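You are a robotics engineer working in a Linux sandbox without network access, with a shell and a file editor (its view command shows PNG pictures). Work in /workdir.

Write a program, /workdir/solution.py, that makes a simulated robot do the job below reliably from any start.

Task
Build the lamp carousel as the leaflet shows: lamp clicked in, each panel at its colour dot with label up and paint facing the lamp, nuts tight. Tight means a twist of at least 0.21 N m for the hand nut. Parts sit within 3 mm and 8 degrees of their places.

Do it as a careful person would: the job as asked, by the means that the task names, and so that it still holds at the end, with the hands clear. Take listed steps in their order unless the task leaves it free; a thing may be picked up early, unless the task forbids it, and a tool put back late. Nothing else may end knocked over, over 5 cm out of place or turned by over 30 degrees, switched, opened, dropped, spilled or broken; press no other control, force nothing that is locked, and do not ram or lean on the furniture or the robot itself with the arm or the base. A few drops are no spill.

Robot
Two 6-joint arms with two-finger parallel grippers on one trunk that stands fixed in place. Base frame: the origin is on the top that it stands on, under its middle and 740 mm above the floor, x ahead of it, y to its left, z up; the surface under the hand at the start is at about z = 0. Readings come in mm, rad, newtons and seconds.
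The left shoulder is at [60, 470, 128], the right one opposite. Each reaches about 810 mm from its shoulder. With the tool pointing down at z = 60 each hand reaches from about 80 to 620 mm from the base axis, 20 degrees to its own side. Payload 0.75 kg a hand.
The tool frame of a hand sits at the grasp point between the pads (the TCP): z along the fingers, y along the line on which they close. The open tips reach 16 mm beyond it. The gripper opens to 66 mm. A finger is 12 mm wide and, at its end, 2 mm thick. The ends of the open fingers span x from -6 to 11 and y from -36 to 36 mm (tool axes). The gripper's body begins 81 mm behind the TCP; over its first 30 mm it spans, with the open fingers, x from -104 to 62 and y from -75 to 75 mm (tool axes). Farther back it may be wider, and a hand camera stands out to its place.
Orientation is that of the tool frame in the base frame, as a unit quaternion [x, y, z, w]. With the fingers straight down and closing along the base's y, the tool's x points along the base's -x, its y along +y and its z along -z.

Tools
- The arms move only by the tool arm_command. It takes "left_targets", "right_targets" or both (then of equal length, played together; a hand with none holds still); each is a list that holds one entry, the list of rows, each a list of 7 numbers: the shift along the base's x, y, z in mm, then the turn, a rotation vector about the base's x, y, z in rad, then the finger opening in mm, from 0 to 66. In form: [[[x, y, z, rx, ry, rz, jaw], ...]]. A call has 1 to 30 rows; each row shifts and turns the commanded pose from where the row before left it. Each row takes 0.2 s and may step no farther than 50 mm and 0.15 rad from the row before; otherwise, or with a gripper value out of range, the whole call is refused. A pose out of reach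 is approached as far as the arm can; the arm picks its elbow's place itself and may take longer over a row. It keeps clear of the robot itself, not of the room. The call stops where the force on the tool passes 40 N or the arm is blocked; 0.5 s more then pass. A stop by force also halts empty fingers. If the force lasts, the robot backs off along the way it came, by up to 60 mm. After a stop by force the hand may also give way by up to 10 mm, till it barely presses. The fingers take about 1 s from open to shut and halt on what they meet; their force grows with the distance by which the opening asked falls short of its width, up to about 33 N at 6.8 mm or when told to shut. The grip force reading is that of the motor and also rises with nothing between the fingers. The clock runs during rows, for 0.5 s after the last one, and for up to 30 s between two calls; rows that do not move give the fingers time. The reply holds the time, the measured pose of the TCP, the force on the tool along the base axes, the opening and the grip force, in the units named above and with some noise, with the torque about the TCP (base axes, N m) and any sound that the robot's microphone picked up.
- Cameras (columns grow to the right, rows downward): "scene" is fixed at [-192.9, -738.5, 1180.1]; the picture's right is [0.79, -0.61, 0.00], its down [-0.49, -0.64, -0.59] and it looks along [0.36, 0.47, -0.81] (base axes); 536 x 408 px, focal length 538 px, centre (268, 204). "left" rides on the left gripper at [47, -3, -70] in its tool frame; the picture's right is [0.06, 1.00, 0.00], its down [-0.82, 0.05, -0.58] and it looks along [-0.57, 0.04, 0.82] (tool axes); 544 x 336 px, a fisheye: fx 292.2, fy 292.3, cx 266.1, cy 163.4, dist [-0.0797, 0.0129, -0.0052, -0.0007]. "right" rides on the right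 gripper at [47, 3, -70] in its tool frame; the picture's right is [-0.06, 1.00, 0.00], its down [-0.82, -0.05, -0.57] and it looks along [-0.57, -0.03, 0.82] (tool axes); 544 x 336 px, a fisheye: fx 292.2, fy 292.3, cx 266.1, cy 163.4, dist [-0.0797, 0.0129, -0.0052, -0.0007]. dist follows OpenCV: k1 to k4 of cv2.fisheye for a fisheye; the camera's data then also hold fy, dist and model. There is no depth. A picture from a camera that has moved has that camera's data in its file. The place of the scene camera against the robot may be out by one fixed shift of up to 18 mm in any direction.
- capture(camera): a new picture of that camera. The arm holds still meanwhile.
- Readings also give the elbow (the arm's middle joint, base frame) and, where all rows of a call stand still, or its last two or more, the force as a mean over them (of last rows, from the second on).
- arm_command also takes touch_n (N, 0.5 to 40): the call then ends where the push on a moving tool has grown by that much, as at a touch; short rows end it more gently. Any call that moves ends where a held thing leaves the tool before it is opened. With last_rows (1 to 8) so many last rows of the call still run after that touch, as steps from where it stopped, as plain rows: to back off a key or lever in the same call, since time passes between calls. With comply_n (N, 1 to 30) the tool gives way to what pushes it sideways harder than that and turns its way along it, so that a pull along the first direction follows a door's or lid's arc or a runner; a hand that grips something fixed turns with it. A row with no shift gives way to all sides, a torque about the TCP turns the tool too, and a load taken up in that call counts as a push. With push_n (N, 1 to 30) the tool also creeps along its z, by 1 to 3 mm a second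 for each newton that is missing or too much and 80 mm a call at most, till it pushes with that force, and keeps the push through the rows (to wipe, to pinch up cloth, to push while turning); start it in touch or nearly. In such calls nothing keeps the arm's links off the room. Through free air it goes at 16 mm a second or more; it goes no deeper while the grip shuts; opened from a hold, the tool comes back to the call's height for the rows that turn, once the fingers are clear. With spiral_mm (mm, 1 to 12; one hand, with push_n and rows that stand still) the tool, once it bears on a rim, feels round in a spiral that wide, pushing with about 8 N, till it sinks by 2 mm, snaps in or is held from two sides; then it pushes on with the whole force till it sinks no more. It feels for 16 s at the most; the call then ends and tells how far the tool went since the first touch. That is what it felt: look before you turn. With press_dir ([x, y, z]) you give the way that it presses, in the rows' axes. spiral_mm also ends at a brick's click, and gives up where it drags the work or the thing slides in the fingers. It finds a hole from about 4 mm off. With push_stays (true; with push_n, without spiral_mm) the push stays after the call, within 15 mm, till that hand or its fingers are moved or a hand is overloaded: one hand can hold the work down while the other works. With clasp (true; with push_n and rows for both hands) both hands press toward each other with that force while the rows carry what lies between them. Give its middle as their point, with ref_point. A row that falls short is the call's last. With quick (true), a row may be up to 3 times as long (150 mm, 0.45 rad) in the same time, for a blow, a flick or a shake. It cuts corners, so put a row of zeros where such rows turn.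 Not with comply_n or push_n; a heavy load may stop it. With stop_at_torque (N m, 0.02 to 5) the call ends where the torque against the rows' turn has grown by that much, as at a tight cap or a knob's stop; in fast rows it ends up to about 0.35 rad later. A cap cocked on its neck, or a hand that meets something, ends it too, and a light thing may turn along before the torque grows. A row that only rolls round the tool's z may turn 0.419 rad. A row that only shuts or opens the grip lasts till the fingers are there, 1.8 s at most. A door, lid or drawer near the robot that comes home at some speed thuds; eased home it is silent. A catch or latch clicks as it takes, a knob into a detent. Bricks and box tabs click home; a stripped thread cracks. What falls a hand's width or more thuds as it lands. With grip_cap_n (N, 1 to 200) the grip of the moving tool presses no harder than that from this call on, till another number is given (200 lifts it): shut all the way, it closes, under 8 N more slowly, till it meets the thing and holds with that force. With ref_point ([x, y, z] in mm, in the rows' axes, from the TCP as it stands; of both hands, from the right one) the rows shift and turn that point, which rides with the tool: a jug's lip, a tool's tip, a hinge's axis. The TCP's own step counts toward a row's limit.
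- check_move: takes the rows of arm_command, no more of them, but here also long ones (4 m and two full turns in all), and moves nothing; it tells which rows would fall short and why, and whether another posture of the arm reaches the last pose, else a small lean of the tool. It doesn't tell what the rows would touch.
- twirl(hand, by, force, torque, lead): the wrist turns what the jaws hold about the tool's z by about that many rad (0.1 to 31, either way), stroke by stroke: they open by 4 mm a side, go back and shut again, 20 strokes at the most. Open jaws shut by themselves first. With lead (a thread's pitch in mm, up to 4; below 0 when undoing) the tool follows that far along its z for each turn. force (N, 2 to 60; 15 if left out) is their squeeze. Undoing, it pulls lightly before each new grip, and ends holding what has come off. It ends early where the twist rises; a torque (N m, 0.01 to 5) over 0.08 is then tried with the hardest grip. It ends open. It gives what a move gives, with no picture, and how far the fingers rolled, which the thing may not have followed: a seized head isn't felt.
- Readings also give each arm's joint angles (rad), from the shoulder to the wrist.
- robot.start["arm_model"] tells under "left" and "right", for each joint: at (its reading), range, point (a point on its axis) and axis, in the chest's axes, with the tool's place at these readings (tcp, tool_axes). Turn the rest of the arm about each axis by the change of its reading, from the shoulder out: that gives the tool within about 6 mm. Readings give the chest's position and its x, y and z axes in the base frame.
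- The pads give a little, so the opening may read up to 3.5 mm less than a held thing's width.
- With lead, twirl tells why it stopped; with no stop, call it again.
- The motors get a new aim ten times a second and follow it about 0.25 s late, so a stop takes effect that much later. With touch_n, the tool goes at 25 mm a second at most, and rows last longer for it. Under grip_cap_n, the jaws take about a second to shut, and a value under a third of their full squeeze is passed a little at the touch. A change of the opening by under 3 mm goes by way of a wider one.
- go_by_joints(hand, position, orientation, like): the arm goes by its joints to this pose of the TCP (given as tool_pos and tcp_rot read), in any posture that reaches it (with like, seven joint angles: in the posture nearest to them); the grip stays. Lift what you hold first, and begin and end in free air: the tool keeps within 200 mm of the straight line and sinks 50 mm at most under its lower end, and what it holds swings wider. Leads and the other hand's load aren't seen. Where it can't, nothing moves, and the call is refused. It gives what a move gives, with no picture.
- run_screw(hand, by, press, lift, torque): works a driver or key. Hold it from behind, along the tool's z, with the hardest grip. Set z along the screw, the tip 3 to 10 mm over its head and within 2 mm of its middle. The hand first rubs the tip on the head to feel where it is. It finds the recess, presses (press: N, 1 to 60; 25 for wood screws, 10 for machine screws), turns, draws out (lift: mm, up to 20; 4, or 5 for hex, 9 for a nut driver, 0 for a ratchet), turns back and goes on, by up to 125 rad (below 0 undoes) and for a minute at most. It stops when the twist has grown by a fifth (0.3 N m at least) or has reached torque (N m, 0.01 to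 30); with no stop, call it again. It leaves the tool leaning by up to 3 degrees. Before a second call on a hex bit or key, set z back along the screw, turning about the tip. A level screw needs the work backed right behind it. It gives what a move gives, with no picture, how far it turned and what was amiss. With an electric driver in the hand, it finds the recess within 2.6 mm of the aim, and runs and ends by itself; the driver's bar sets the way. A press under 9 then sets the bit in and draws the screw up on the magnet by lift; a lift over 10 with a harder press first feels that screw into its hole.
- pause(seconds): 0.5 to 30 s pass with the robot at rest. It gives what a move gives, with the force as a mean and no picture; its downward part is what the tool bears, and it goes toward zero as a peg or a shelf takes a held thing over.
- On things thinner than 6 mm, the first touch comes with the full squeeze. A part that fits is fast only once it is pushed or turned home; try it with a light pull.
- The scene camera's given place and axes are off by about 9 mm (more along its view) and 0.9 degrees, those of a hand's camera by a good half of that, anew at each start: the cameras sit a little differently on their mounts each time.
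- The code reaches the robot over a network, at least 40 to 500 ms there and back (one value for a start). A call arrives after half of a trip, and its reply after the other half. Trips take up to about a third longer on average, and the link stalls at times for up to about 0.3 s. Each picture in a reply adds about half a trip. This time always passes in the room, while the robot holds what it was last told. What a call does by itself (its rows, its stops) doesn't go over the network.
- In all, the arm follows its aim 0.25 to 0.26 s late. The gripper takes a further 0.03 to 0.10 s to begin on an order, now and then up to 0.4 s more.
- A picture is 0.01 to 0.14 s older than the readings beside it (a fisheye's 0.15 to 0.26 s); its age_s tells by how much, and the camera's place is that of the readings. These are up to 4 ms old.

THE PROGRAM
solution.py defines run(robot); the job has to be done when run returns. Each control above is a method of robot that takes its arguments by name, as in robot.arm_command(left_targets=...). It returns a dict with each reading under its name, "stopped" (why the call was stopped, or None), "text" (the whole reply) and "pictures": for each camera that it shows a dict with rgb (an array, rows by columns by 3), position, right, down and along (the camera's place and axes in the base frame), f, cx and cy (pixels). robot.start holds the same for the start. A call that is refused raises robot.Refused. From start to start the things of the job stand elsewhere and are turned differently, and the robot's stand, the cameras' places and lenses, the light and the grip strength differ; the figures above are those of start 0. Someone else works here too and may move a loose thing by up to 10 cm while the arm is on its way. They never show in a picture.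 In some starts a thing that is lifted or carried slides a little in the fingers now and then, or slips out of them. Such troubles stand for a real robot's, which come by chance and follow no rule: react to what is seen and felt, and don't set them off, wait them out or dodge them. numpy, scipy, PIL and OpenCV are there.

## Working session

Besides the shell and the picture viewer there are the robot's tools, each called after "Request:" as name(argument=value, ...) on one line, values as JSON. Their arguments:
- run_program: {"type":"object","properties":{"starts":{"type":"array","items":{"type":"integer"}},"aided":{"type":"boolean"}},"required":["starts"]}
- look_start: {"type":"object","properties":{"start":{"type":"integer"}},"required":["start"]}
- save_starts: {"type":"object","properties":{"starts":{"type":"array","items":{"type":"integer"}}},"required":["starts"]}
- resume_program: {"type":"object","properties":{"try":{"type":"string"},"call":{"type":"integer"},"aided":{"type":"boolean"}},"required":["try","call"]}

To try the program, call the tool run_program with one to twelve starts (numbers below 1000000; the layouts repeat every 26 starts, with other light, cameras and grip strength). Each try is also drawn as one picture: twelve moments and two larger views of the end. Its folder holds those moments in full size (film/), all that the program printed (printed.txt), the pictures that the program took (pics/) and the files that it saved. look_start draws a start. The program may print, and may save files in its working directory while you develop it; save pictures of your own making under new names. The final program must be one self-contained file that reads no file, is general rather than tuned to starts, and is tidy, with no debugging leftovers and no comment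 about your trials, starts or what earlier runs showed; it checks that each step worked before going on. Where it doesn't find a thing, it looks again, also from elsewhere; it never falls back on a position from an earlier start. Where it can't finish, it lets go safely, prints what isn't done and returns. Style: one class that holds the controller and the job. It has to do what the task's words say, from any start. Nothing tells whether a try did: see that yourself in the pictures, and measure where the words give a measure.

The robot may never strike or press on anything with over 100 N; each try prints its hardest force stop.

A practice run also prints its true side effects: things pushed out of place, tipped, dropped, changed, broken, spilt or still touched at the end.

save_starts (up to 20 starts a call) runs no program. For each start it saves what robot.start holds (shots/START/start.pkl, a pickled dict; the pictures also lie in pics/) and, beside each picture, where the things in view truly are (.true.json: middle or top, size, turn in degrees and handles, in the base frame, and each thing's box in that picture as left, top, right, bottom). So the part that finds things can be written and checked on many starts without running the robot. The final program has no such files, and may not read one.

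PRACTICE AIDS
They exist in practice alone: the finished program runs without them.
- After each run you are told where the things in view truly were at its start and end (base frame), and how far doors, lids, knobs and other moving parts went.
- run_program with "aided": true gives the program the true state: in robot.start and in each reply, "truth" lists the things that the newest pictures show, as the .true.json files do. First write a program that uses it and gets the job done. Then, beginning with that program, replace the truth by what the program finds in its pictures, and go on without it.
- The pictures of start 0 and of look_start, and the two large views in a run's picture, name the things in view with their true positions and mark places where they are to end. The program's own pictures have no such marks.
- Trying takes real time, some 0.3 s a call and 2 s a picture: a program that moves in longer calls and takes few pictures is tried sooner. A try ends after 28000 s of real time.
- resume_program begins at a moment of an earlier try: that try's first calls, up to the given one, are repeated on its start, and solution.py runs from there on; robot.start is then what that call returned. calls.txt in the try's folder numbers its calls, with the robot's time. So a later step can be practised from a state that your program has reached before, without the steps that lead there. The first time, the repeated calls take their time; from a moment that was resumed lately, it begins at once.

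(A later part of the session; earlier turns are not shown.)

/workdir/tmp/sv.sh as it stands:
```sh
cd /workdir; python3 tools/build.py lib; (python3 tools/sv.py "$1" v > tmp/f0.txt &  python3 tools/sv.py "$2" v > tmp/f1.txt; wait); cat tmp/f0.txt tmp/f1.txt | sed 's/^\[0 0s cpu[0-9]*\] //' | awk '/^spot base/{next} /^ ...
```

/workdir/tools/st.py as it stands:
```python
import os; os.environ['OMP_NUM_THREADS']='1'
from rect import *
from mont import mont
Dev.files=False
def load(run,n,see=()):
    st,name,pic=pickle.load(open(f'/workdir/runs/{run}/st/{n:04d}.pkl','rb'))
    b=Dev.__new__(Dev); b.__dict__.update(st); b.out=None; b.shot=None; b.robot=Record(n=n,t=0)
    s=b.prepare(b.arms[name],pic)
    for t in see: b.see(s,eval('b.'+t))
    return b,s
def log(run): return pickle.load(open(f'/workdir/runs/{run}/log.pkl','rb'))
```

```bash
cd /workdir; for s in 117 119 121 125 126; do echo == $s; grep -E "roll 0.(25|5) |TWISTS|jaw . 0.0 -> 2[4-9].* (2[5-9]|3.)\." runs/025_start$s/dev.txt | cut -c1-200 | sed 's/array//; s/cpu[0-9]*//'; done
```

```text
== 117
[570 1155s ] jaw l 0.0 -> 26.8 32.8
[657 1376s ] jaw l 0.0 -> 26.5 33.3
[658 1377s ] roll 0.25 T [0.01, 0.03, 0.09] F [3.7, -3.7, -0.4] w 26.5 lag6 0.011 nut in tool [([ 1.4, -0. , 11. ])]
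[659 1378s ] roll 0.25 T [0.09, 0.02, 0.2] F [1.5, -2.1, 0.4] w 26.5 lag6 0.011 nut in tool [([ 1.3, -0. , 10.6])]
[660 1379s ] roll 0.25 T [-0.04, 0.08, 0.39] F [0.4, -3.0, 0.3] w 26.5 lag6 0.018 nut in tool [([ 1.3, -0. , 10.6])]
[661 1380s ] roll 0.25 T [0.01, -0.01, 0.35] F [0.3, -1.1, -0.6] w 26.8 lag6 0.019 nut in tool [([ 0.4, -0.1, 10.7])]
[662 1382s ] roll 0.25 T [0.0, -0.04, 0.21] F [-0.6, -3.5, -0.4] w 25.9 lag6 0.012 nut in tool [([ 0.2,  0. , 10.8])]
[663 1383s ] roll 0.25 T [0.04, -0.12, 0.55] F [-2.4, 0.7, 0.7] w 26.3 lag6 0.024 nut in tool [([-1.4,  0.3, 10.8])]
[663 1383s ] TWISTS [0.   0.02 0.13 0.32 0.28 0.14 0.47] friction 0.073 grip 33.2
[675 1411s ] jaw r 0.0 -> 26.1 33.5
[693 1451s ] jaw l 0.0 -> 25.9 32.9
[775 1658s ] jaw l 0.0 -> 26.5 33.4
[776 1660s ] roll 0.25 T [0.12, -0.06, 0.09] F [-0.1, 0.2, -0.1] w 26.5 lag6 0.015 nut in tool [([ 1.2,  0.1, 10.7])]
[777 1661s ] roll 0.25 T [0.12, -0.13, 0.2] F [-1.1, -2.1, -0.7] w 26.2 lag6 0.013 nut in tool [([ 1.2,  0. , 10.5])]
[778 1662s ] roll 0.25 T [0.04, -0.06, 0.43] F [-0.8, -2.2, -0.6] w 26.5 lag6 0.023 nut in tool [([ 1.3,  0.1, 10.4])]
[778 1662s ] TWISTS [0.   0.02 0.13 0.36] friction 0.071 grip 32.7
[788 1681s ] jaw r 0.0 -> 25.8 33.2
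[870 1888s ] jaw r 0.0 -> 26.7 32.8
[871 1889s ] roll 0.25 T [0.08, 0.1, 0.06] F [1.0, 0.1, 0.3] w 26.7 lag6 0.006 nut in tool [([-0.1,  0.5,  9.8])]
[872 1890s ] roll 0.25 T [0.07, 0.11, 0.12] F [1.2, 2.7, -0.2] w 26.7 lag6 0.008 nut in tool [([0.1, 0.7, 9.4])]
[873 1891s ] roll 0.25 T [0.06, 0.04, 0.15] F [1.5, 1.7, -0.1] w 26.7 lag6 0.01 nut in tool [([0.3, 0.9, 9.3])]
[874 1892s ] roll 0.25 T [0.02, -0.1, 0.22] F [-0.9, -2.5, -0.3] w 26.8 lag6 0.014 nut in tool [([-0.2,  0.7,  9.1])]
[875 1894s ] roll 0.25 T [0.09, -0.07, 0.34] F [0.2, 0.0, -0.3] w 26.1 lag6 0.016 nut in tool [([-0.4,  0.8,  9.1])]
[876 1895s ] roll 0.25 T [0.0, 0.01, 0.51] F [0.8, 0.5, -0.4] w 26.2 lag6 0.022 nut in tool [([-0.3,  1.2,  9. ])]
[876 1895s ] TWISTS [ 0.   -0.01  0.05  0.08  0.15  0.27  0.44] friction 0.073 grip 33.0
== 119
[588 1091s ] jaw r 0.0 -> 26.2 32.0
[605 1128s ] jaw l 0.0 -> 26.2 32.1
[694 1344s ] jaw l 0.0 -> 27.4 31.9
[695 1345s ] roll 0.25 T [0.05, 0.08, 0.08] F [-3.4, 4.0, -0.5] w 27.3 lag6 0.008 nut in tool [([ 2.4, -0. , 13.3])]
[696 1346s ] roll 0.25 T [0.14, 0.08, 0.12] F [0.2, -0.1, 0.7] w 27.3 lag6 0.009 nut in tool [([ 2.4,  0.1, 12.9])]
[697 1347s ] roll 0.25 T [0.17, 0.1, 0.18] F [0.8, -1.8, 4.3] w 26.6 lag6 0.016 nut in tool [([ 2.7,  0.3, 13.3])]
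[698 1348s ] roll 0.25 T [0.0, 0.13, 0.38] F [-3.5, 3.2, -0.8] w 26.5 lag6 0.02 nut in tool [([ 3. ,  0.6, 13.8])]
[699 1350s ] roll 0.25 T [-0.1, 0.21, 0.37] F [-1.9, -0.6, 0.8] w 26.7 lag6 0.019 nut in tool [([ 3.5,  0.5, 13.6])]
[699 1350s ] TWISTS [0.   0.01 0.04 0.1  0.32 0.35] friction 0.071 grip 31.7
[711 1370s ] jaw r 0.0 -> 26.0 32.3
[805 1595s ] jaw r 0.0 -> 26.4 32.1
[806 1596s ] roll 0.25 T [-0.08, 0.09, 0.09] F [3.4, 2.8, -0.2] w 26.4 lag6 0.01 nut in tool [([ 0.3, -0.3, 11.1])]
[807 1597s ] roll 0.25 T [0.0, 0.08, 0.12] F [1.6, 1.2, 0.6] w 26.4 lag6 0.013 nut in tool [([ 0.2, -0.2, 11.1])]
[808 1598s ] roll 0.25 T [0.08, 0.09, 0.18] F [2.0, 0.0, -0.5] w 26.4 lag6 0.016 nut in tool [([ 0.1, -0. , 11. ])]
[809 1599s ] roll 0.25 T [0.18, 0.04, 0.38] F [0.8, -0.3, -0.3] w 26.4 lag6 0.017 nut in tool [([ 0.2,  0.2, 11.1])]
[810 1600s ] roll 0.25 T [-0.06, 0.03, 0.29] F [3.0, 0.1, -0.4] w 26.7 lag6 0.016 nut in tool [([-0.8,  0.4, 10.9])]
[811 1602s ] roll 0.25 T [-0.02, 0.03, 0.36] F [2.4, 1.4, 1.9] w 26.3 lag6 0.021 nut in tool [([-0.9,  0.6, 11. ])]
[812 1603s ] roll 0.25 T [0.0, -0.01, 0.41] F [-1.9, -2.0, -0.3] w 26.8 lag6 0.021 nut in tool [([-2.5,  0.6, 11. ])]
[812 1603s ] TWISTS [0.   0.03 0.05 0.11 0.3  0.23 0.29 0.34] friction 0.067 grip 32.0
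[821 1618s ] jaw r 0.0 -> 26.1 31.6
[906 1826s ] jaw r 0.0 -> 26.4 32.0
[907 1827s ] roll 0.25 T [-0.08, -0.01, 0.07] F [1.4, 1.5, 0.0] w 26.3 lag6 0.011 nut in tool [([ 1.2, -0.5, 10.7])]
[908 1828s ] roll 0.25 T [-0.08, 0.1, 0.07] F [2.6, 3.3, -1.4] w 26.3 lag6 0.01 nut in tool [([ 1. , -0.3, 10.5])]
[909 1829s ] roll 0.25 T [0.12, 0.11, 0.15] F [0.8, 0.9, -0.4] w 26.3 lag6 0.01 nut in tool [([ 0.9, -0.1, 10.5])]
[910 1830s ] roll 0.25 T [0.05, 0.17, 0.32] F [1.9, 0.8, -0.3] w 26.3 lag6 0.021 nut in tool [([ 0.7,  0.2, 10.5])]
[911 1831s ] roll 0.25 T [-0.04, -0.01, 0.32] F [0.6, 0.6, -0.5] w 26.9 lag6 0.019 nut in tool [([-0.1,  0.2, 10.7])]
[912 1832s ] roll 0.25 T [0.07, -0.06, 0.2] F [1.1, 0.4, -0.1] w 26.5 lag6 0.018 nut in tool [([ 0.2,  0.3, 10.8])]
[913 1834s ] roll 0.25 T [0.04, 0.06, 0.58] F [-0.6, -1.8, 0.0] w 26.5 lag6 0.025 nut in tool [([-0.9,  0.6, 10.7])]
[913 1834s ] TWISTS [0.   0.01 0.01 0.08 0.25 0.25 0.13 0.51] friction 0.067 grip 31.9
== 121
[520 933s ] jaw r 0.0 -> 27.1 32.8
[537 970s ] jaw l 0.0 -> 27.0 32.9
[615 1156s ] jaw l 0.0 -> 26.3 33.0
[616 1157s ] roll 0.25 T [-0.09, -0.01, 0.1] F [2.5, -2.5, -0.1] w 26.2 lag6 0.01 nut in tool [([ 0.3,  0.8, 10.8])]
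[617 1158s ] roll 0.25 T [0.03, 0.1, 0.22] F [3.2, -4.0, -0.2] w 26.2 lag6 0.015 nut in tool [([ 0.7,  0.1, 11.1])]
[618 1159s ] roll 0.25 T [0.08, 0.05, 0.46] F [3.1, -4.0, 3.6] w 26.2 lag6 0.019 nut in tool [([ 0.6, -0.5, 11.1])]
[618 1159s ] TWISTS [0.   0.03 0.16 0.39] friction 0.068 grip 33.2
[630 1182s ] jaw r 0.0 -> 26.5 33.3
[779 1500s ] jaw r 0.0 -> 26.8 32.8
[780 1501s ] roll 0.25 T [0.02, -0.05, 0.07] F [1.3, 3.1, -0.6] w 26.6 lag6 0.01 nut in tool [([ 2.3,  1. , 10.5])]
[781 1502s ] roll 0.25 T [0.05, -0.09, 0.1] F [1.0, 3.5, -0.3] w 26.3 lag6 0.013 nut in tool [([ 2.4, -0.2, 10.8])]
[782 1503s ] roll 0.25 T [0.03, -0.13, 0.03] F [0.3, 1.7, -2.8] w 26.2 lag6 0.007 nut in tool [([ 2.2, -1.3, 10.9])]
[783 1504s ] roll 0.25 T [-0.04, -0.11, 0.07] F [-0.1, 1.4, -0.6] w 26.2 lag6 0.01 nut in tool [([ 1.9, -2.4, 10.8])]
[784 1506s ] roll 0.5 T [-0.25, -0.26, 0.09] F [0.4, 7.8, 3.5] w 26.2 lag6 0.009 nut in tool [([ 0.3, -3.7, 10.8])]
[785 1507s ] roll 0.5 T [-0.07, -0.25, 0.31] F [-0.1, -0.3, -4.6] w 26.2 lag6 0.022 nut in tool [([-2.4, -4.3, 10.4])]
[786 1508s ] roll 0.25 T [-0.17, -0.17, 0.37] F [0.8, 2.0, -0.5] w 26.3 lag6 0.018 nut in tool [([-5.2, -4. , 10.3])]
[787 1509s ] roll 0.25 T [-0.34, -0.08, 0.35] F [0.8, 6.4, 0.8] w 25.2 lag6 0.017 nut in tool [([-9.2, -3.7, 10.2])]
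[788 1510s ] roll 0.25 T [-0.25, 0.09, 0.08] F [0.7, 9.0, 1.2] w 22.5 lag6 0.007 nut in tool [([-13.4,  -3. ,  10.2])]
[789 1511s ] roll 0.25 T [0.03, 0.01, 0.1] F [-1.5, 7.3, 1.3] w 0.2 lag6 0.01 nut in tool [([-22.7,   0.3,  11.8])]
[822 1581s ] jaw r 0.0 -> 26.6 32.7
[823 1582s ] roll 0.25 T [-0.12, 0.13, 0.49] F [1.4, -0.7, -0.2] w 26.3 lag6 0.018 nut in tool [([-0.5, -0.8, 11. ])]
[823 1582s ] TWISTS [0.  0.4] friction 0.073 grip 32.9
[827 1586s ] jaw r 0.0 -> 26.8 33.3
[828 1587s ] roll 0.25 T [-0.21, 0.16, 0.53] F [2.1, 0.2, 4.2] w 26.5 lag6 0.026 nut in tool [([-0.2, -0.7, 12.1])]
[828 1587s ] TWISTS [0.   0.43] friction 0.073 grip 33.4
[833 1592s ] jaw r 0.0 -> 27.0 33.2
[834 1593s ] roll 0.25 T [-0.2, 0.01, 0.58] F [1.6, -0.9, 2.0] w 26.5 lag6 0.029 nut in tool [([-0.9, -1.7,  9.8])]
[834 1593s ] TWISTS [0.  0.5] friction 0.073 grip 33.4
[843 1607s ] jaw r 0.0 -> 26.7 32.6
[926 1799s ] jaw r 0.0 -> 26.3 33.1
[927 1800s ] roll 0.25 T [-0.17, 0.19, 0.19] F [1.7, 1.3, 0.0] w 26.3 lag6 0.015 nut in tool [([ 1.3, -0.6,  9. ])]
[928 1801s ] roll 0.25 T [0.09, 0.01, 0.38] F [1.1, 0.2, 0.3] w 26.3 lag6 0.022 nut in tool [([ 0.9, -0.7,  8.8])]
[929 1802s ] roll 0.25 T [0.09, 0.0, 0.57] F [0.5, 0.2, 0.1] w 26.4 lag6 0.026 nut in tool [([-0.1, -0.6,  9.1])]
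[929 1802s ] TWISTS [0.   0.1  0.3  0.49] friction 0.078 grip 33.5
== 125
[833 1728s ] jaw l 0.0 -> 26.4 27.8
[917 1957s ] jaw l 0.0 -> 26.7 27.9
[918 1958s ] roll 0.25 T [0.17, 0.01, 0.07] F [4.3, -6.7, 3.7] w 26.7 lag6 0.01 nut in tool [([ 0.3, -0. ,  9.9])]
[919 1960s ] roll 0.25 T [0.04, -0.04, 0.06] F [2.4, -3.3, 0.7] w 26.6 lag6 0.011 nut in tool [([ 0.2, -0.1,  9.7])]
[920 1961s ] roll 0.25 T [-0.03, -0.02, 0.05] F [2.0, -3.0, 0.1] w 26.3 lag6 0.01 nut in tool [([ 0. , -0. ,  9.9])]
[921 1962s ] roll 0.25 T [-0.07, 0.01, 0.03] F [-0.3, 0.7, -0.6] w 26.2 lag6 0.014 nut in tool [([-0.2, -0. , 10. ])]
[922 1964s ] roll 0.5 T [-0.03, 0.24, 0.01] F [4.1, -5.0, 0.3] w 26.3 lag6 0.009 nut in tool [([-0.4,  0.1, 10. ])]
[923 1966s ] roll 0.5 T [-0.02, 0.33, 0.06] F [0.5, -0.3, 0.4] w 26.2 lag6 0.006 nut in tool [([-0.4,  0.3, 10.1])]
[924 1968s ] roll 0.5 T [0.1, 0.3, 0.17] F [-1.0, -0.1, 0.4] w 26.3 lag6 0.013 nut in tool [([-0.3,  0.5, 10. ])]
[925 1969s ] roll 0.25 T [0.08, 0.27, 0.34] F [-1.2, 1.7, -0.2] w 26.4 lag6 0.022 nut in tool [([-0.5,  0.7, 10. ])]
[926 1970s ] roll 0.25 T [0.14, 0.22, 0.31] F [-0.7, 0.9, 0.1] w 27.1 lag6 0.018 nut in tool [([-2.8,  1.1, 10.1])]
[927 1972s ] roll 0.25 T [0.33, 0.21, 0.3] F [6.5, -6.6, -0.6] w 26.1 lag6 0.018 nut in tool [([-5.9,  0.7,  9.8])]
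[928 1973s ] roll 0.25 T [0.2, 0.04, 0.14] F [6.1, -8.4, 0.3] w 23.5 lag6 0.016 nut in tool [([-7.3,  1.2, 10.9])]
[928 1973s ] TWISTS [ 0.   -0.01 -0.02 -0.03 -0.04 -0.05  0.01  0.11  0.28  0.25  0.23  0.06] friction 0.074 grip 27.4
[941 2003s ] jaw r 0.0 -> 26.2 28.0
[1029 2235s ] jaw r 0.0 -> 26.3 28.1
[1030 2236s ] roll 0.25 T [-0.06, -0.01, 0.08] F [-0.9, -3.6, -3.1] w 26.3 lag6 0.013 nut in tool [([ 2.1,  0.1, 11.4])]
[1031 2238s ] roll 0.25 T [-0.1, 0.16, 0.11] F [2.1, 0.4, 0.0] w 26.3 lag6 0.011 nut in tool [([ 2.3,  0.4, 10.9])]
[1032 2239s ] roll 0.25 T [-0.06, 0.03, 0.16] F [0.9, -0.1, -0.9] w 26.3 lag6 0.016 nut in tool [([ 2.5,  0.3, 10.8])]
[1033 2241s ] roll 0.25 T [-0.14, -0.02, 0.33] F [2.4, 2.1, -0.5] w 26.3 lag6 0.019 nut in tool [([ 2.2,  0.3, 10.8])]
[1034 2242s ] roll 0.25 T [-0.05, 0.06, 0.36] F [3.5, 3.2, 2.9] w 26.7 lag6 0.02 nut in tool [([ 2.6,  0.3, 10.7])]
[1035 2243s ] roll 0.25 T [0.01, 0.02, 0.14] F [-0.1, -0.3, -0.7] w 26.5 lag6 0.01 nut in tool [([ 2. ,  0.2, 10.9])]
[1036 2245s ] roll 0.25 T [-0.06, 0.01, 0.41] F [3.6, 3.0, 2.2] w 26.5 lag6 0.02 nut in tool [([ 3.4,  0.2, 10.8])]
[1036 2245s ] TWISTS [0.   0.01 0.03 0.09 0.26 0.29 0.07 0.34] friction 0.072 grip 28.1
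[1045 2269s ] jaw r 0.0 -> 26.0 28.0
[1063 2313s ] jaw l 0.0 -> 26.2 28.0
[1143 2531s ] jaw l 0.0 -> 26.6 27.9
[1144 2533s ] roll 0.25 T [0.16, -0.03, 0.1] F [-0.3, -1.6, -3.4] w 26.6 lag6 0.01 nut in tool [([ 1.3,  0.3, 10.3])]
[1145 2534s ] roll 0.25 T [0.13, 0.05, 0.17] F [0.3, -2.8, -2.5] w 26.6 lag6 0.017 nut in tool [([1.5, 0.4, 9.9])]
[1146 2535s ] roll 0.25 T [0.03, 0.08, 0.34] F [0.4, -3.8, -2.3] w 26.6 lag6 0.024 nut in tool [([1.4, 0.4, 9.9])]
[1147 2537s ] roll 0.25 T [0.0, -0.04, 0.24] F [-0.7, -2.9, -1.0] w 26.7 lag6 0.019 nut in tool [([1.5, 0.4, 9.9])]
[1148 2538s ] roll 0.25 T [-0.02, 0.02, 0.41] F [-0.7, 0.4, 0.3] w 26.5 lag6 0.018 nut in tool [([0.2, 0.5, 9.9])]
[1148 2538s ] TWISTS [0.   0.03 0.1  0.27 0.17 0.34] friction 0.068 grip 27.8
== 126
[596 1001s ] jaw r 0.0 -> 26.1 29.3
[614 1031s ] jaw l 0.0 -> 26.2 29.2
[706 1231s ] jaw l 0.0 -> 27.0 28.8
[707 1232s ] roll 0.25 T [0.1, -0.03, 0.07] F [0.1, -2.4, 0.3] w 27.0 lag6 0.012 nut in tool [([ 0.2, -0.6, 11.7])]
[708 1233s ] roll 0.25 T [0.16, 0.02, 0.07] F [-0.3, -1.5, 0.1] w 26.8 lag6 0.014 nut in tool [([ 0.1, -0.3, 11.7])]
[709 1234s ] roll 0.25 T [0.01, 0.07, 0.13] F [-0.9, 0.1, 0.6] w 26.6 lag6 0.014 nut in tool [([ 0.2, -0.1, 11.6])]
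[710 1235s ] roll 0.25 T [0.03, 0.17, 0.29] F [1.1, -3.3, 0.0] w 26.5 lag6 0.02 nut in tool [([ 0.2,  0.1, 11.6])]
[711 1236s ] roll 0.25 T [0.07, -0.03, 0.48] F [-0.9, -2.5, -0.3] w 26.7 lag6 0.026 nut in tool [([ 0.2,  0.2, 11.6])]
[711 1236s ] TWISTS [ 0.   -0.01 -0.01  0.06  0.23  0.4 ] friction 0.077 grip 29.1
[721 1252s ] jaw r 0.0 -> 26.8 29.6
[803 1443s ] jaw r 0.0 -> 26.6 28.6
[804 1444s ] roll 0.25 T [-0.05, 0.18, 0.19] F [-0.1, -1.4, -0.2] w 26.6 lag6 0.015 nut in tool [([ 0. , -0.1,  8.2])]
[805 1445s ] roll 0.25 T [-0.02, 0.26, 0.35] F [2.0, 0.7, 1.4] w 26.5 lag6 0.02 nut in tool [([-0.4,  0.3,  8. ])]
[806 1446s ] roll 0.25 T [-0.05, -0.11, 0.38] F [-0.4, 0.1, -0.2] w 26.7 lag6 0.021 nut in tool [([0.1, 0.6, 8.2])]
[807 1447s ] roll 0.25 T [-0.01, -0.02, 0.24] F [0.8, -1.6, 0.0] w 26.3 lag6 0.014 nut in tool [([-0.5,  1.2,  8.3])]
[808 1448s ] roll 0.25 T [0.03, 0.0, 0.53] F [-1.5, -2.4, 0.4] w 26.3 lag6 0.024 nut in tool [([-1.9,  1.9,  8.5])]
[808 1448s ] TWISTS [0.   0.1  0.26 0.29 0.15 0.44] friction 0.091 grip 28.8
[819 1464s ] jaw r 0.0 -> 26.3 29.2
[904 1654s ] jaw r 0.0 -> 26.7 28.5
[905 1655s ] roll 0.25 T [0.04, -0.15, 0.12] F [-0.2, -0.2, -3.3] w 26.7 lag6 0.014 nut in tool [([-0.2,  0.1, 10. ])]
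[906 1656s ] roll 0.25 T [0.06, -0.18, 0.28] F [0.1, 0.3, -1.6] w 26.7 lag6 0.016 nut in tool [([0.1, 0.4, 9.8])]
[907 1657s ] roll 0.25 T [0.01, 0.03, 0.38] F [1.8, 0.5, -1.0] w 26.9 lag6 0.021 nut in tool [([0.2, 0.5, 9.5])]
[908 1658s ] roll 0.25 T [0.01, 0.01, 0.16] F [1.6, 2.0, 0.3] w 26.2 lag6 0.008 nut in tool [([0.6, 0.7, 9.6])]
[909 1659s ] roll 0.25 T [0.02, -0.05, 0.56] F [1.0, -1.2, 1.9] w 26.0 lag6 0.026 nut in tool [([-0.1,  0.7,  9.7])]
[909 1659s ] TWISTS [0.   0.03 0.19 0.29 0.07 0.47] friction 0.09 grip 29.1
```

```bash
cd /workdir; grep -H "MISHAP" runs/0*/dev.txt | sed 's/cpu[0-9]*//; s/runs\///; s/\/dev.txt//' | cut -c1-150 | grep -i "isn't where" ; ls runs | sed 's/_start.*//' | sort | uniq -c | tr '\n' ' '; cat tmp/nf.py | head -50; cat tools/drops.py
```

```text
020_start26:[221 563s ] MISHAP the nut isn't where it was
020_start26:[369 992s ] MISHAP the nut isn't where it was
020_start26:[390 1054s ] MISHAP the nut isn't where it was
020_start26:[411 1114s ] MISHAP the nut isn't where it was
020_start26:[486 1319s ] MISHAP the nut isn't where it was
020_start26:[507 1378s ] MISHAP the nut isn't where it was
020_start26:[528 1438s ] MISHAP the nut isn't where it was
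020_start26:[549 1496s ] MISHAP the nut isn't where it was
020_start27:[29 78s ] MISHAP the spacer isn't where it was
020_start27:[50 133s ] MISHAP the spacer isn't where it was
020_start27:[485 1111s ] MISHAP the base isn't where it was
020_start29:[239 660s ] MISHAP the base isn't where it was
021_start56:[1763 3269s ] MISHAP the nut isn't where it was
021_start56:[1784 3326s ] MISHAP the nut isn't where it was
021_start56:[1805 3382s ] MISHAP the nut isn't where it was
021_start56:[1826 3439s ] MISHAP the nut isn't where it was
021_start56:[1847 3495s ] MISHAP the nut isn't where it was
021_start58:[963 1471s ] MISHAP the base isn't where it was
021_start58:[1162 1717s ] MISHAP the base isn't where it was
021_start60:[631 1088s ] MISHAP the nut isn't where it was
021_start60:[652 1142s ] MISHAP the nut isn't where it was
021_start60:[673 1194s ] MISHAP the nut isn't where it was
021_start60:[694 1246s ] MISHAP the nut isn't where it was
021_start60:[715 1297s ] MISHAP the nut isn't where it was
021_start60:[736 1349s ] MISHAP the nut isn't where it was
021_start60:[757 1401s ] MISHAP the nut isn't where it was
021_start60:[778 1454s ] MISHAP the nut isn't where it was
021_start61:[230 458s ] MISHAP the base isn't where it was
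021_start61:[1654 2540s ] MISHAP the nut isn't where it was
021_start61:[1675 2592s ] MISHAP the nut isn't where it was
021_start61:[1696 2644s ] MISHAP the nut isn't where it was
021_start61:[1718 2698s ] MISHAP the nut isn't where it was
021_start61:[1739 2752s ] MISHAP the nut isn't where it was
021_start61:[1760 2805s ] MISHAP the nut isn't where it was
021_start62:[162 320s ] MISHAP the lid isn't where it was
021_start62:[725 1228s ] MISHAP the ring isn't where it was
021_start62:[746 1279s ] MISHAP the ring isn't where it was
021_start62:[767 1331s ] MISHAP the ring isn't where it was
021_start62:[788 1383s ] MISHAP the ring isn't where it was
021_start62:[809 1435s ] MISHAP the ring isn't where it was
021_start62:[830 1488s ] MISHAP the ring isn't where it was
021_start62:[851 1540s ] MISHAP the ring isn't where it was
023_start93:[387 933s ] MISHAP the nut isn't where it was
024_start107:[186 517s ] MISHAP the nut isn't where it was
024_start108:[256 707s ] MISHAP the red panel isn't where it was
025_start122:[597 1122s ] MISHAP the nut isn't where it was
025_start127:[210 384s ] MISHAP the base isn't where it was
      1 002       1 004       1 005       1 006       3 007       1 008       2 009       1 010       1 011       1 012       1 013       1 014       1 015       1 016       8 017       1 018      12 019       6 020      12 021      12 022      10 023      12 024      12 025 import sys; sys.path.insert(0,'/workdir/tools')
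from drops import *
def shots_of(b,run,which):
    shots=[]
    for n in which:
        st,name,pc=pic(run,n); arm=b.arms[name]
        s=develop(pc,mat_colour(pc['rgb'],arm.mat)); s.arm=arm; s.joints=[a.joints for a in st['arms'].values()]; s.free&=~b.finger_mask(s,st['arms'][name].opening); s.marks=[]; s.n=n; shots.append(s)
    return shots
class H(Dev):
    def views_of(s,thing,point,count,near,far): return list(s.far if count==4 else s.near)
    def real(s,t): pass
    def note(s,*a):
        if a[0] in('ends by edges','FALLEN') or a[0]=='fit' and a[1]>LOW: print('   ',*a)
LOW=float(sys.argv[2])
CASES={106:(131,164,171,(309,-281,88)),1062:(171,198,206,(309,-281,88)),114:(126,159,166,(73,-216,55)),1142:(166,192,199,(73,-216,55)),107:(36,68,75,(105,-131,36)),111:(36,68,68,(178,-133,151)),1072:(214,246,246,(99,-115,226)),110:(257,289,296,(22,-142,27))}
for key,(a,m,e,at) in CASES.items():
    if not re.search(sys.argv[1],str(key)): continue
    run='024_start'+str(key)[:3]; ns=sorted(int(f[-8:-4]) for f in glob.glob(f'/workdir/runs/{run}/st/*.pkl'))
    far=[n for n in ns if a<n<=m]; near=[n for n in ns if m<n<=e]
    b0,_=load(run,far[0]); k=[i for i,t in enumerate(b0.things) if t.kind=='nut']
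    b,_=load(run,(near or far)[-1]); b.__class__=H
    bm,_=load(run,far[-1])
    prev=[n for n in ns if n<=(a if key<1000 else {1062:131,1142:126,1072:214}[key])][-1]; bp,_=load(run,prev)
    i=[i for i,t in enumerate(bp.things) if t.parent is not None and t.parent.kind=='hand'][0]; t=b.things[i]
    S=shots_of(b,run,far); b.far=S[-4:]; b.near=shots_of(b,run,near) or S[-4:]
    b.assume(t,t.seat.parent,bp.things[i].seat.local,(1,1,1,.01,.01,.01)); t0=time.process_time()
    print(key,len(far),len(near)); ok=b.hunt(S[:-4],t,np.array(at,float)); print('  ->',ok,round(time.process_time()-t0),'s',flush=True)
import sys; sys.path.insert(0,'/workdir/tools')
from st import *
import glob,re
Dev.quiet=True
def cases():
    out=[]
    for s in (78,79,81,85,89,95,103):
        run=f'022_start{s}'; ns=sorted(int(f[-8:-4]) for f in glob.glob(f'/workdir/runs/{run}/st/*.pkl')); c=None
        for l in open(f'/workdir/runs/{run}/dev.txt'):
            m=re.match(r'\[(\d+) \S+ \S+\] (DROP|LANDED|DONE) (.*)',l)
            if not m: continue
            n=int(m[1])
            if m[2]=='DROP':
                g=re.match(r'(.*) (\d+) rows (\d+) from \[(.*)\]',m[3]); c=Record(run=run,name=g[1],index=int(g[2]),at=np.array(g[4].split(),float),n0=n)
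            elif m[2]=='LANDED': c.truth=eval(m[3][m[3].index('['):]); c.far=[x for x in ns if c.n0<x<=n]; c.n1=n
            else: c.near=[x for x in ns if c.n1<x<=n]; out.append(c)
    return out
def pic(run,n): return pickle.load(open(f'/workdir/runs/{run}/st/{n:04d}.pkl','rb'))
def around(run,n,p,half=70,sc=2):
    st,name,pc=pic(run,n); b=Dev.__new__(Dev); b.__dict__.update(st)
    u,v=np.clip(project(pc,apply(inverse(b.frame(b.arms[name].camera)),p)),half,(544-half,336-half)).astype(int)
    return cv2.rotate(cv2.resize(pc['rgb'][v-half:v+half,u-half:u+half,::-1],None,fx=sc,fy=sc,interpolation=cv2.INTER_CUBIC),cv2.ROTATE_180)
if __name__=='__main__':
    C=[c for c in cases() if re.search(sys.argv[1],c.name) and c.truth and c.truth[0]['tilt']>10][int(sys.argv[2]):int(sys.argv[3])]
    ims=[];lab=[]
    for c in C:
        t=c.truth[0]
        for n in (c.far[0],c.near[0],c.near[-1]):
            ims.append(around(c.run,n,np.array(t['centre']),*( (65,2) if n==c.far[0] else (110,1.18)))); lab.append(f"{c.run[9:]}:{n} {c.name[:6]} t{t['tilt']} z{t['centre'][2]:.0f}")
    mont(ims,'/workdir/tmp/m.png',6,labels=lab)
```

```bash
cd /workdir; sed -n '1306,1420p' runs/025_start123/dev.txt | cut -c1-170 | sed 's/cpu[0-9]*//' | grep -v "no view" | grep -E "base|spot|dots|confirm|MISHAP|travel" | head -70
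```

```text
[715 1365s ] MISHAP the left arm stopped: stopped in row 2 (left hand): the held thing left the tool; the commanded pose is now the measured one
[719 1372s ] travel l [230. 430. 330.] q [-0.45 -0.53  1.72  0.22  2.    1.18] miss [-0.  -1.3 -0.5] [-0.3  0.2 -0.2] 
[722 1378s ] travel l [120. 300. 330.] q [-1.19 -0.48  1.7  -0.04  1.98 -0.87] miss [-0.3 -0.2  1.1] [0.1 0.1 0. ] 
[724 1381s ] travel l [300. 180. 330.] q [-0.9   0.13  1.05  0.04  1.95  0.32] miss [-0.1 -0.9 -1.2] [ 0.1  0.1 -0.1] 
[726 1386s ] travel l [330. 260. 330.] q [-0.78 -0.05  1.3   0.22  1.83  1.89] miss [-0.5  0.5  0.1] [-0.2  0.3  0. ] 
[728 1392s ] travel l [250. 370. 290.] q [-0.52 -0.46  1.81  0.04  1.78 -0.02] miss [-0.6 -0.6 -0.3] [-0.1 -0.   0.3] 
[730 1396s ] travel r [ 230. -430.  330.] q [ 0.39 -0.47  1.69 -0.19  2.   -1.26] miss [ 1.   0.1 -0.4] [ 0.2 -0.1  0.4] 
[732 1400s ] travel r [ 120. -300.  330.] q [ 1.11 -0.48  1.68  0.05  2.02  0.76] miss [ 1.2 -0.6 -1.8] [-0.1 -0.4 -0.2] 
[734 1403s ] travel r [ 300. -180.  330.] q [ 0.86  0.16  1.03 -0.01  1.98 -0.39] miss [ 1.9 -1.   2.1] [-0.1  0.2  0. ] 
[736 1408s ] travel r [ 330. -260.  330.] q [ 0.74 -0.01  1.25 -0.18  1.86 -1.95] miss [ 0.2  1.  -0.3] [ 0.2 -0.1  0.3] 
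[738 1414s ] travel r [ 250. -370.  290.] q [ 0.46 -0.42  1.78 -0.01  1.8  -0.07] miss [ 0.8 -1.4 -0.9] [-0.1 -0.3 -0.1] 
[738 1414s ]   l sees base n122 sh0.36 sur14.9 [ 5.6  3.6 -2.6] [ 0.3 -0.2  0.4] sg [1.9 1.4 1.5] [0.2 0.2 0.2]
[738 1414s ]   l sees base n39 sh0.10 sur0.1 [-0.2 -0.5  0.2] [-0.  0. -0.] sg [1.6 1.5 1.3] [0.2 0.2 0.2]
[738 1414s ]   l sees base n106 sh0.20 sur8.9 [ 3.7  1.8 -1. ] [ 0.2 -0.3  0.2] sg [1.4 1.3 0.9] [0.2 0.2 0.2]
[738 1414s ]   l sees base n55 sh0.31 sur3.6 [ 1.8  1.7 -1.5] [ 0.2 -0.2  0.1] sg [1.5 1.3 1.1] [0.2 0.2 0.2]
[738 1414s ]   r sees base n168 sh0.36 sur13.6 [6.4 1.1 0.2] [ 0.1 -0.3 -0.6] sg [1.8 1.3 1.5] [0.2 0.2 0.2]
[738 1414s ]   r sees base n42 sh0.48 sur3.2 [-0.9 -1.7 -1.7] [-0.2  0.2 -0.2] sg [1.6 1.4 1.2] [0.2 0.2 0.2]
[738 1414s ]   r sees base n115 sh0.27 sur2.7 [-0.4 -0.9 -0.5] [-0.1  0.1 -0.3] sg [1.4 1.3 0.9] [0.2 0.2 0.2]
[738 1414s ]   r sees base n93 sh0.29 sur2.4 [-2.3 -0.3  0.2] [-0.   0.2  0.1] sg [1.5 1.4 1.1] [0.2 0.2 0.2]
[738 1414s ] confirm base nnnnnnnn
[738 1414s ] spot base 0.35 [274.  -2.   0.] 56
[738 1414s ] spot base 0.43 [278. -10.   0.] 52
[738 1414s ] dots [0.  0.  0.  0.  0.  0.5]
[738 1414s ] spot base 0.41 [278.  -6.   0.] 44
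[738 1414s ] spot base 0.36 [282.  -6.   0.] 44
[738 1414s ] spot base 0.38 [278. -18.   0.] 36
[738 1414s ] spot base 0.37 [ 458. -266.    0.] 12
[738 1414s ] spot base 0.35 [ 486. -234.    0.] 20
[738 1414s ] spot base 0.42 [278. -18.   0.] 36
[738 1414s ] dots [0.1 0.  0.  0.  0.  0.7]
[738 1414s ] confirm lamp rack Y.YYYYYY
[738 1414s ] confirm panel rack YYYYYYY.
[738 1414s ] confirm nut ....YY.Y
[738 1414s ] confirm nut ..Y.YYYY
[739 1421s ] travel l [400. 400. 330.] q [-0.23  0.05  1.17  0.08  1.98  0.48] miss [0.5 1.2 2.2] [ 0.1 -0.1  0. ] 
[741 1425s ] travel l [ 60. 230. 330.] q [-1.59 -0.33  1.58  0.04  1.89 -0.2 ] miss [1.8 0.6 0.8] [-0.1 -0.2 -0. ] 
[743 1429s ] travel l [180. 130. 330.] q [-1.2   0.11  1.09 -0.05  1.97 -1.06] miss [-1.  -0.7  1.3] [-0.1  0.2  0.1] 
[745 1433s ] travel l [260. 420. 330.] q [-0.14 -0.4   1.63 -0.11  2.   -0.9 ] miss [ 1.2 -0.2  0.3] [ 0.1 -0.  -0. ] 
[747 1437s ] travel l [250. 370. 290.] q [-0.51 -0.47  1.81  0.04  1.78 -0.02] miss [-0.1 -0.1 -1.3] [-0.1 -0.3 -0.1] 
[748 1439s ] travel r [ 400. -400.  330.] q [ 0.24  0.13  1.06 -0.06  2.05 -0.5 ] miss [0.5 0.2 0.3] [0.1 0.2 0.4] 
[750 1444s ] travel r [  60. -230.  330.] q [ 1.52 -0.35  1.58 -0.01  1.92  0.11] miss [ 0.1  0.6 -0.2] [ 0.1 -0.2  0.1] 
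[752 1448s ] travel r [ 180. -130.  330.] q [1.16 0.11 1.09 0.07 2.01 0.99] miss [ 0.6 -2.4  0.7] [ 0.   0.2 -0.2] 
[754 1452s ] travel r [ 260. -420.  330.] q [ 0.13 -0.34  1.58  0.13  2.03  0.86] miss [-0.1 -0.9 -1.4] [-0.1  0.   0.1] 
[756 1456s ] travel r [ 250. -370.  290.] q [ 0.48 -0.42  1.78 -0.02  1.8  -0.04] miss [ 1.4  1.6 -0.1] [ 0.2 -0.1  0.2] 
[756 1456s ]   l sees base n122 sh0.36 sur15.2 [ 5.8  3.6 -2.5] [ 0.3 -0.2  0.4] sg [1.9 1.4 1.5] [0.2 0.2 0.2]
[756 1456s ]   l sees base n39 sh0.10 sur0.1 [-0.3 -0.5  0.2] [-0.  0. -0.] sg [1.6 1.5 1.3] [0.2 0.2 0.2]
[756 1456s ]   l sees base n106 sh0.17 sur5.5 [ 2.9  1.3 -0.7] [ 0.1 -0.3  0.1] sg [1.4 1.3 0.9] [0.2 0.2 0.2]
[756 1456s ]   l sees base n55 sh0.33 sur4.2 [ 2.2  1.7 -1.5] [ 0.2 -0.2  0.1] sg [1.5 1.3 1.1] [0.2 0.2 0.2]
[756 1456s ]   r sees base n168 sh0.42 sur16.0 [ 7.2  0.9 -0. ] [ 0.  -0.3 -0.6] sg [1.8 1.3 1.5] [0.2 0.2 0.2]
[756 1456s ]   r sees base n42 sh0.47 sur3.1 [-1.  -1.6 -1.6] [-0.2  0.2 -0.2] sg [1.6 1.4 1.2] [0.2 0.2 0.2]
[756 1456s ]   r sees base n115 sh0.26 sur2.2 [-0.5 -0.5 -0.4] [-0.1  0.1 -0.3] sg [1.4 1.3 0.9] [0.2 0.2 0.2]
[756 1456s ]   r sees base n93 sh0.29 sur2.7 [-2.4 -0.3  0.3] [-0.   0.2  0.1] sg [1.5 1.4 1.1] [0.2 0.2 0.2]
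[756 1456s ]   l sees base n61 sh0.30 sur6.3 [ 3.3  1.6 -2.7] [ 0.3 -0.2  0.2] sg [1.8 1.3 1.5] [0.2 0.2 0.2]
[756 1456s ]   l sees base n91 sh0.17 sur0.5 [-0.  -0.9  0.5] [-0.1  0.   0. ] sg [1.5 1.5 1.2] [0.2 0.2 0.2]
[756 1456s ]   l sees base n95 sh0.16 sur1.6 [ 1.  -1.   0.2] [-0.1 -0.1  0.2] sg [1.3 1.3 0.9] [0.2 0.2 0.2]
[756 1456s ]   r sees base n82 sh0.39 sur3.6 [ 2.9  1.2 -0.5] [ 0.  -0.1 -0.3] sg [1.7 1.5 1.5] [0.2 0.2 0.2]
[756 1456s ]   r sees base n90 sh0.32 sur9.1 [4.  0.9 2.2] [ 0.2 -0.3 -0.3] sg [1.5 1.4 1.2] [0.2 0.2 0.2]
[756 1456s ]   r sees base n106 sh0.21 sur4.2 [1.9 1.7 0.7] [ 0.2 -0.2  0.1] sg [1.3 1.3 0.9] [0.2 0.2 0.2]
[756 1456s ] confirm base nnnnnnnnnnn.nnn.
[756 1456s ] spot base 0.35 [274.  -6.   0.] 48
[756 1456s ] spot base 0.43 [278. -10.   0.] 52
[756 1456s ] dots [0.  0.  0.  0.  0.  0.5]
[756 1456s ] spot base 0.41 [278.  -6.   0.] 44
[756 1456s ] spot base 0.36 [282.  -6.   0.] 44
[756 1456s ] spot base 0.38 [278. -18.   0.] 36
[756 1456s ] spot base 0.37 [ 458. -266.    0.] 12
[756 1456s ] spot base 0.35 [ 486. -234.    0.] 20
[756 1456s ] spot base 0.42 [278. -18.   0.] 36
[756 1456s ] dots [0.2 0.  0.  0.  0.  0.7]
[756 1456s ] spot base 0.31 [282.  -2.   0.] 44
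```

```bash
cd /workdir; cat > tmp/t.py <<'E'
import pickle,glob,numpy as np
for d in sorted(glob.glob('/workdir/runs/0[12]*')):
    try: L=pickle.load(open(d+'/log.pkl','rb'))
    except Exception: continue
    last={}; out=[]
    for n,name,k,r in L:
        tr=r.get('truth')
        if not tr or name!='capture': continue
        tr=tr['things'] if isinstance(tr,dict) else tr
        for t in tr:
            if t['name'] in ('carousel base',) or 'rack' in t['name'] or 'stand' in t['name'] or 'leaflet' in t['name']:
                p=np.array(t['centre'][:2]); q=last.get(t['name'])
                if q is not None and np.linalg.norm(p-q)>4: out.append((n,t['name'],(p-q).round().tolist()))
                last[t['name']]=p
    if last: print(d[14:],sorted(last)[:0],out[:6])
E
python3 tmp/t.py | grep -v "\[\] \[\]"; python3 tmp/t.py | wc -l
```

```text
0Traceback (most recent call last):
  File "/workdir/tmp/t.py", line 6, in <module>
    for n,name,k,r in L:
        ^^^^^^^^^^
ValueError: not enough values to unpack (expected 4, got 3)
Traceback (most recent call last):
  File "/workdir/tmp/t.py", line 6, in <module>
    for n,name,k,r in L:
        ^^^^^^^^^^
ValueError: not enough values to unpack (expected 4, got 3)
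```

```bash
cd /workdir; sed -i 's/    for n,name,k,r in L:/    for n,name,k,r in [e for e in L if len(e)==4]:/' tmp/t.py; python3 tmp/t.py > tmp/t.out; grep -v "\[\] \[\]" tmp/t.out; wc -l < tmp/t.out; ls runs/025_start122; tail -30 runs/025_start122/printed.txt
```

```text
020_start26 [] [(309, 'carousel base', [-5.0, 1.0])]
020_start27 [] [(449, 'carousel base', [-10.0, 1.0]), (457, 'carousel base', [4.0, 19.0])]
020_start29 [] [(220, 'carousel base', [-3.0, -23.0]), (222, 'carousel base', [12.0, -51.0])]
020_start44 [] [(197, 'carousel base', [-10.0, 7.0])]
023_start92 [] [(203, 'carousel base', [3.0, -3.0])]
023_start94 [] [(304, 'carousel base', [4.0, -1.0])]
64
calls.txt
dev.txt
film
film.png
fr.pkl
log.pkl
ov
pics
printed.txt
solution.py
st
start.pkl
Trying again: the purple panel has slipped out.
Trying again: the nut isn't where it was.
The carousel is built.
left to do [] calls 917 cpu 231
```

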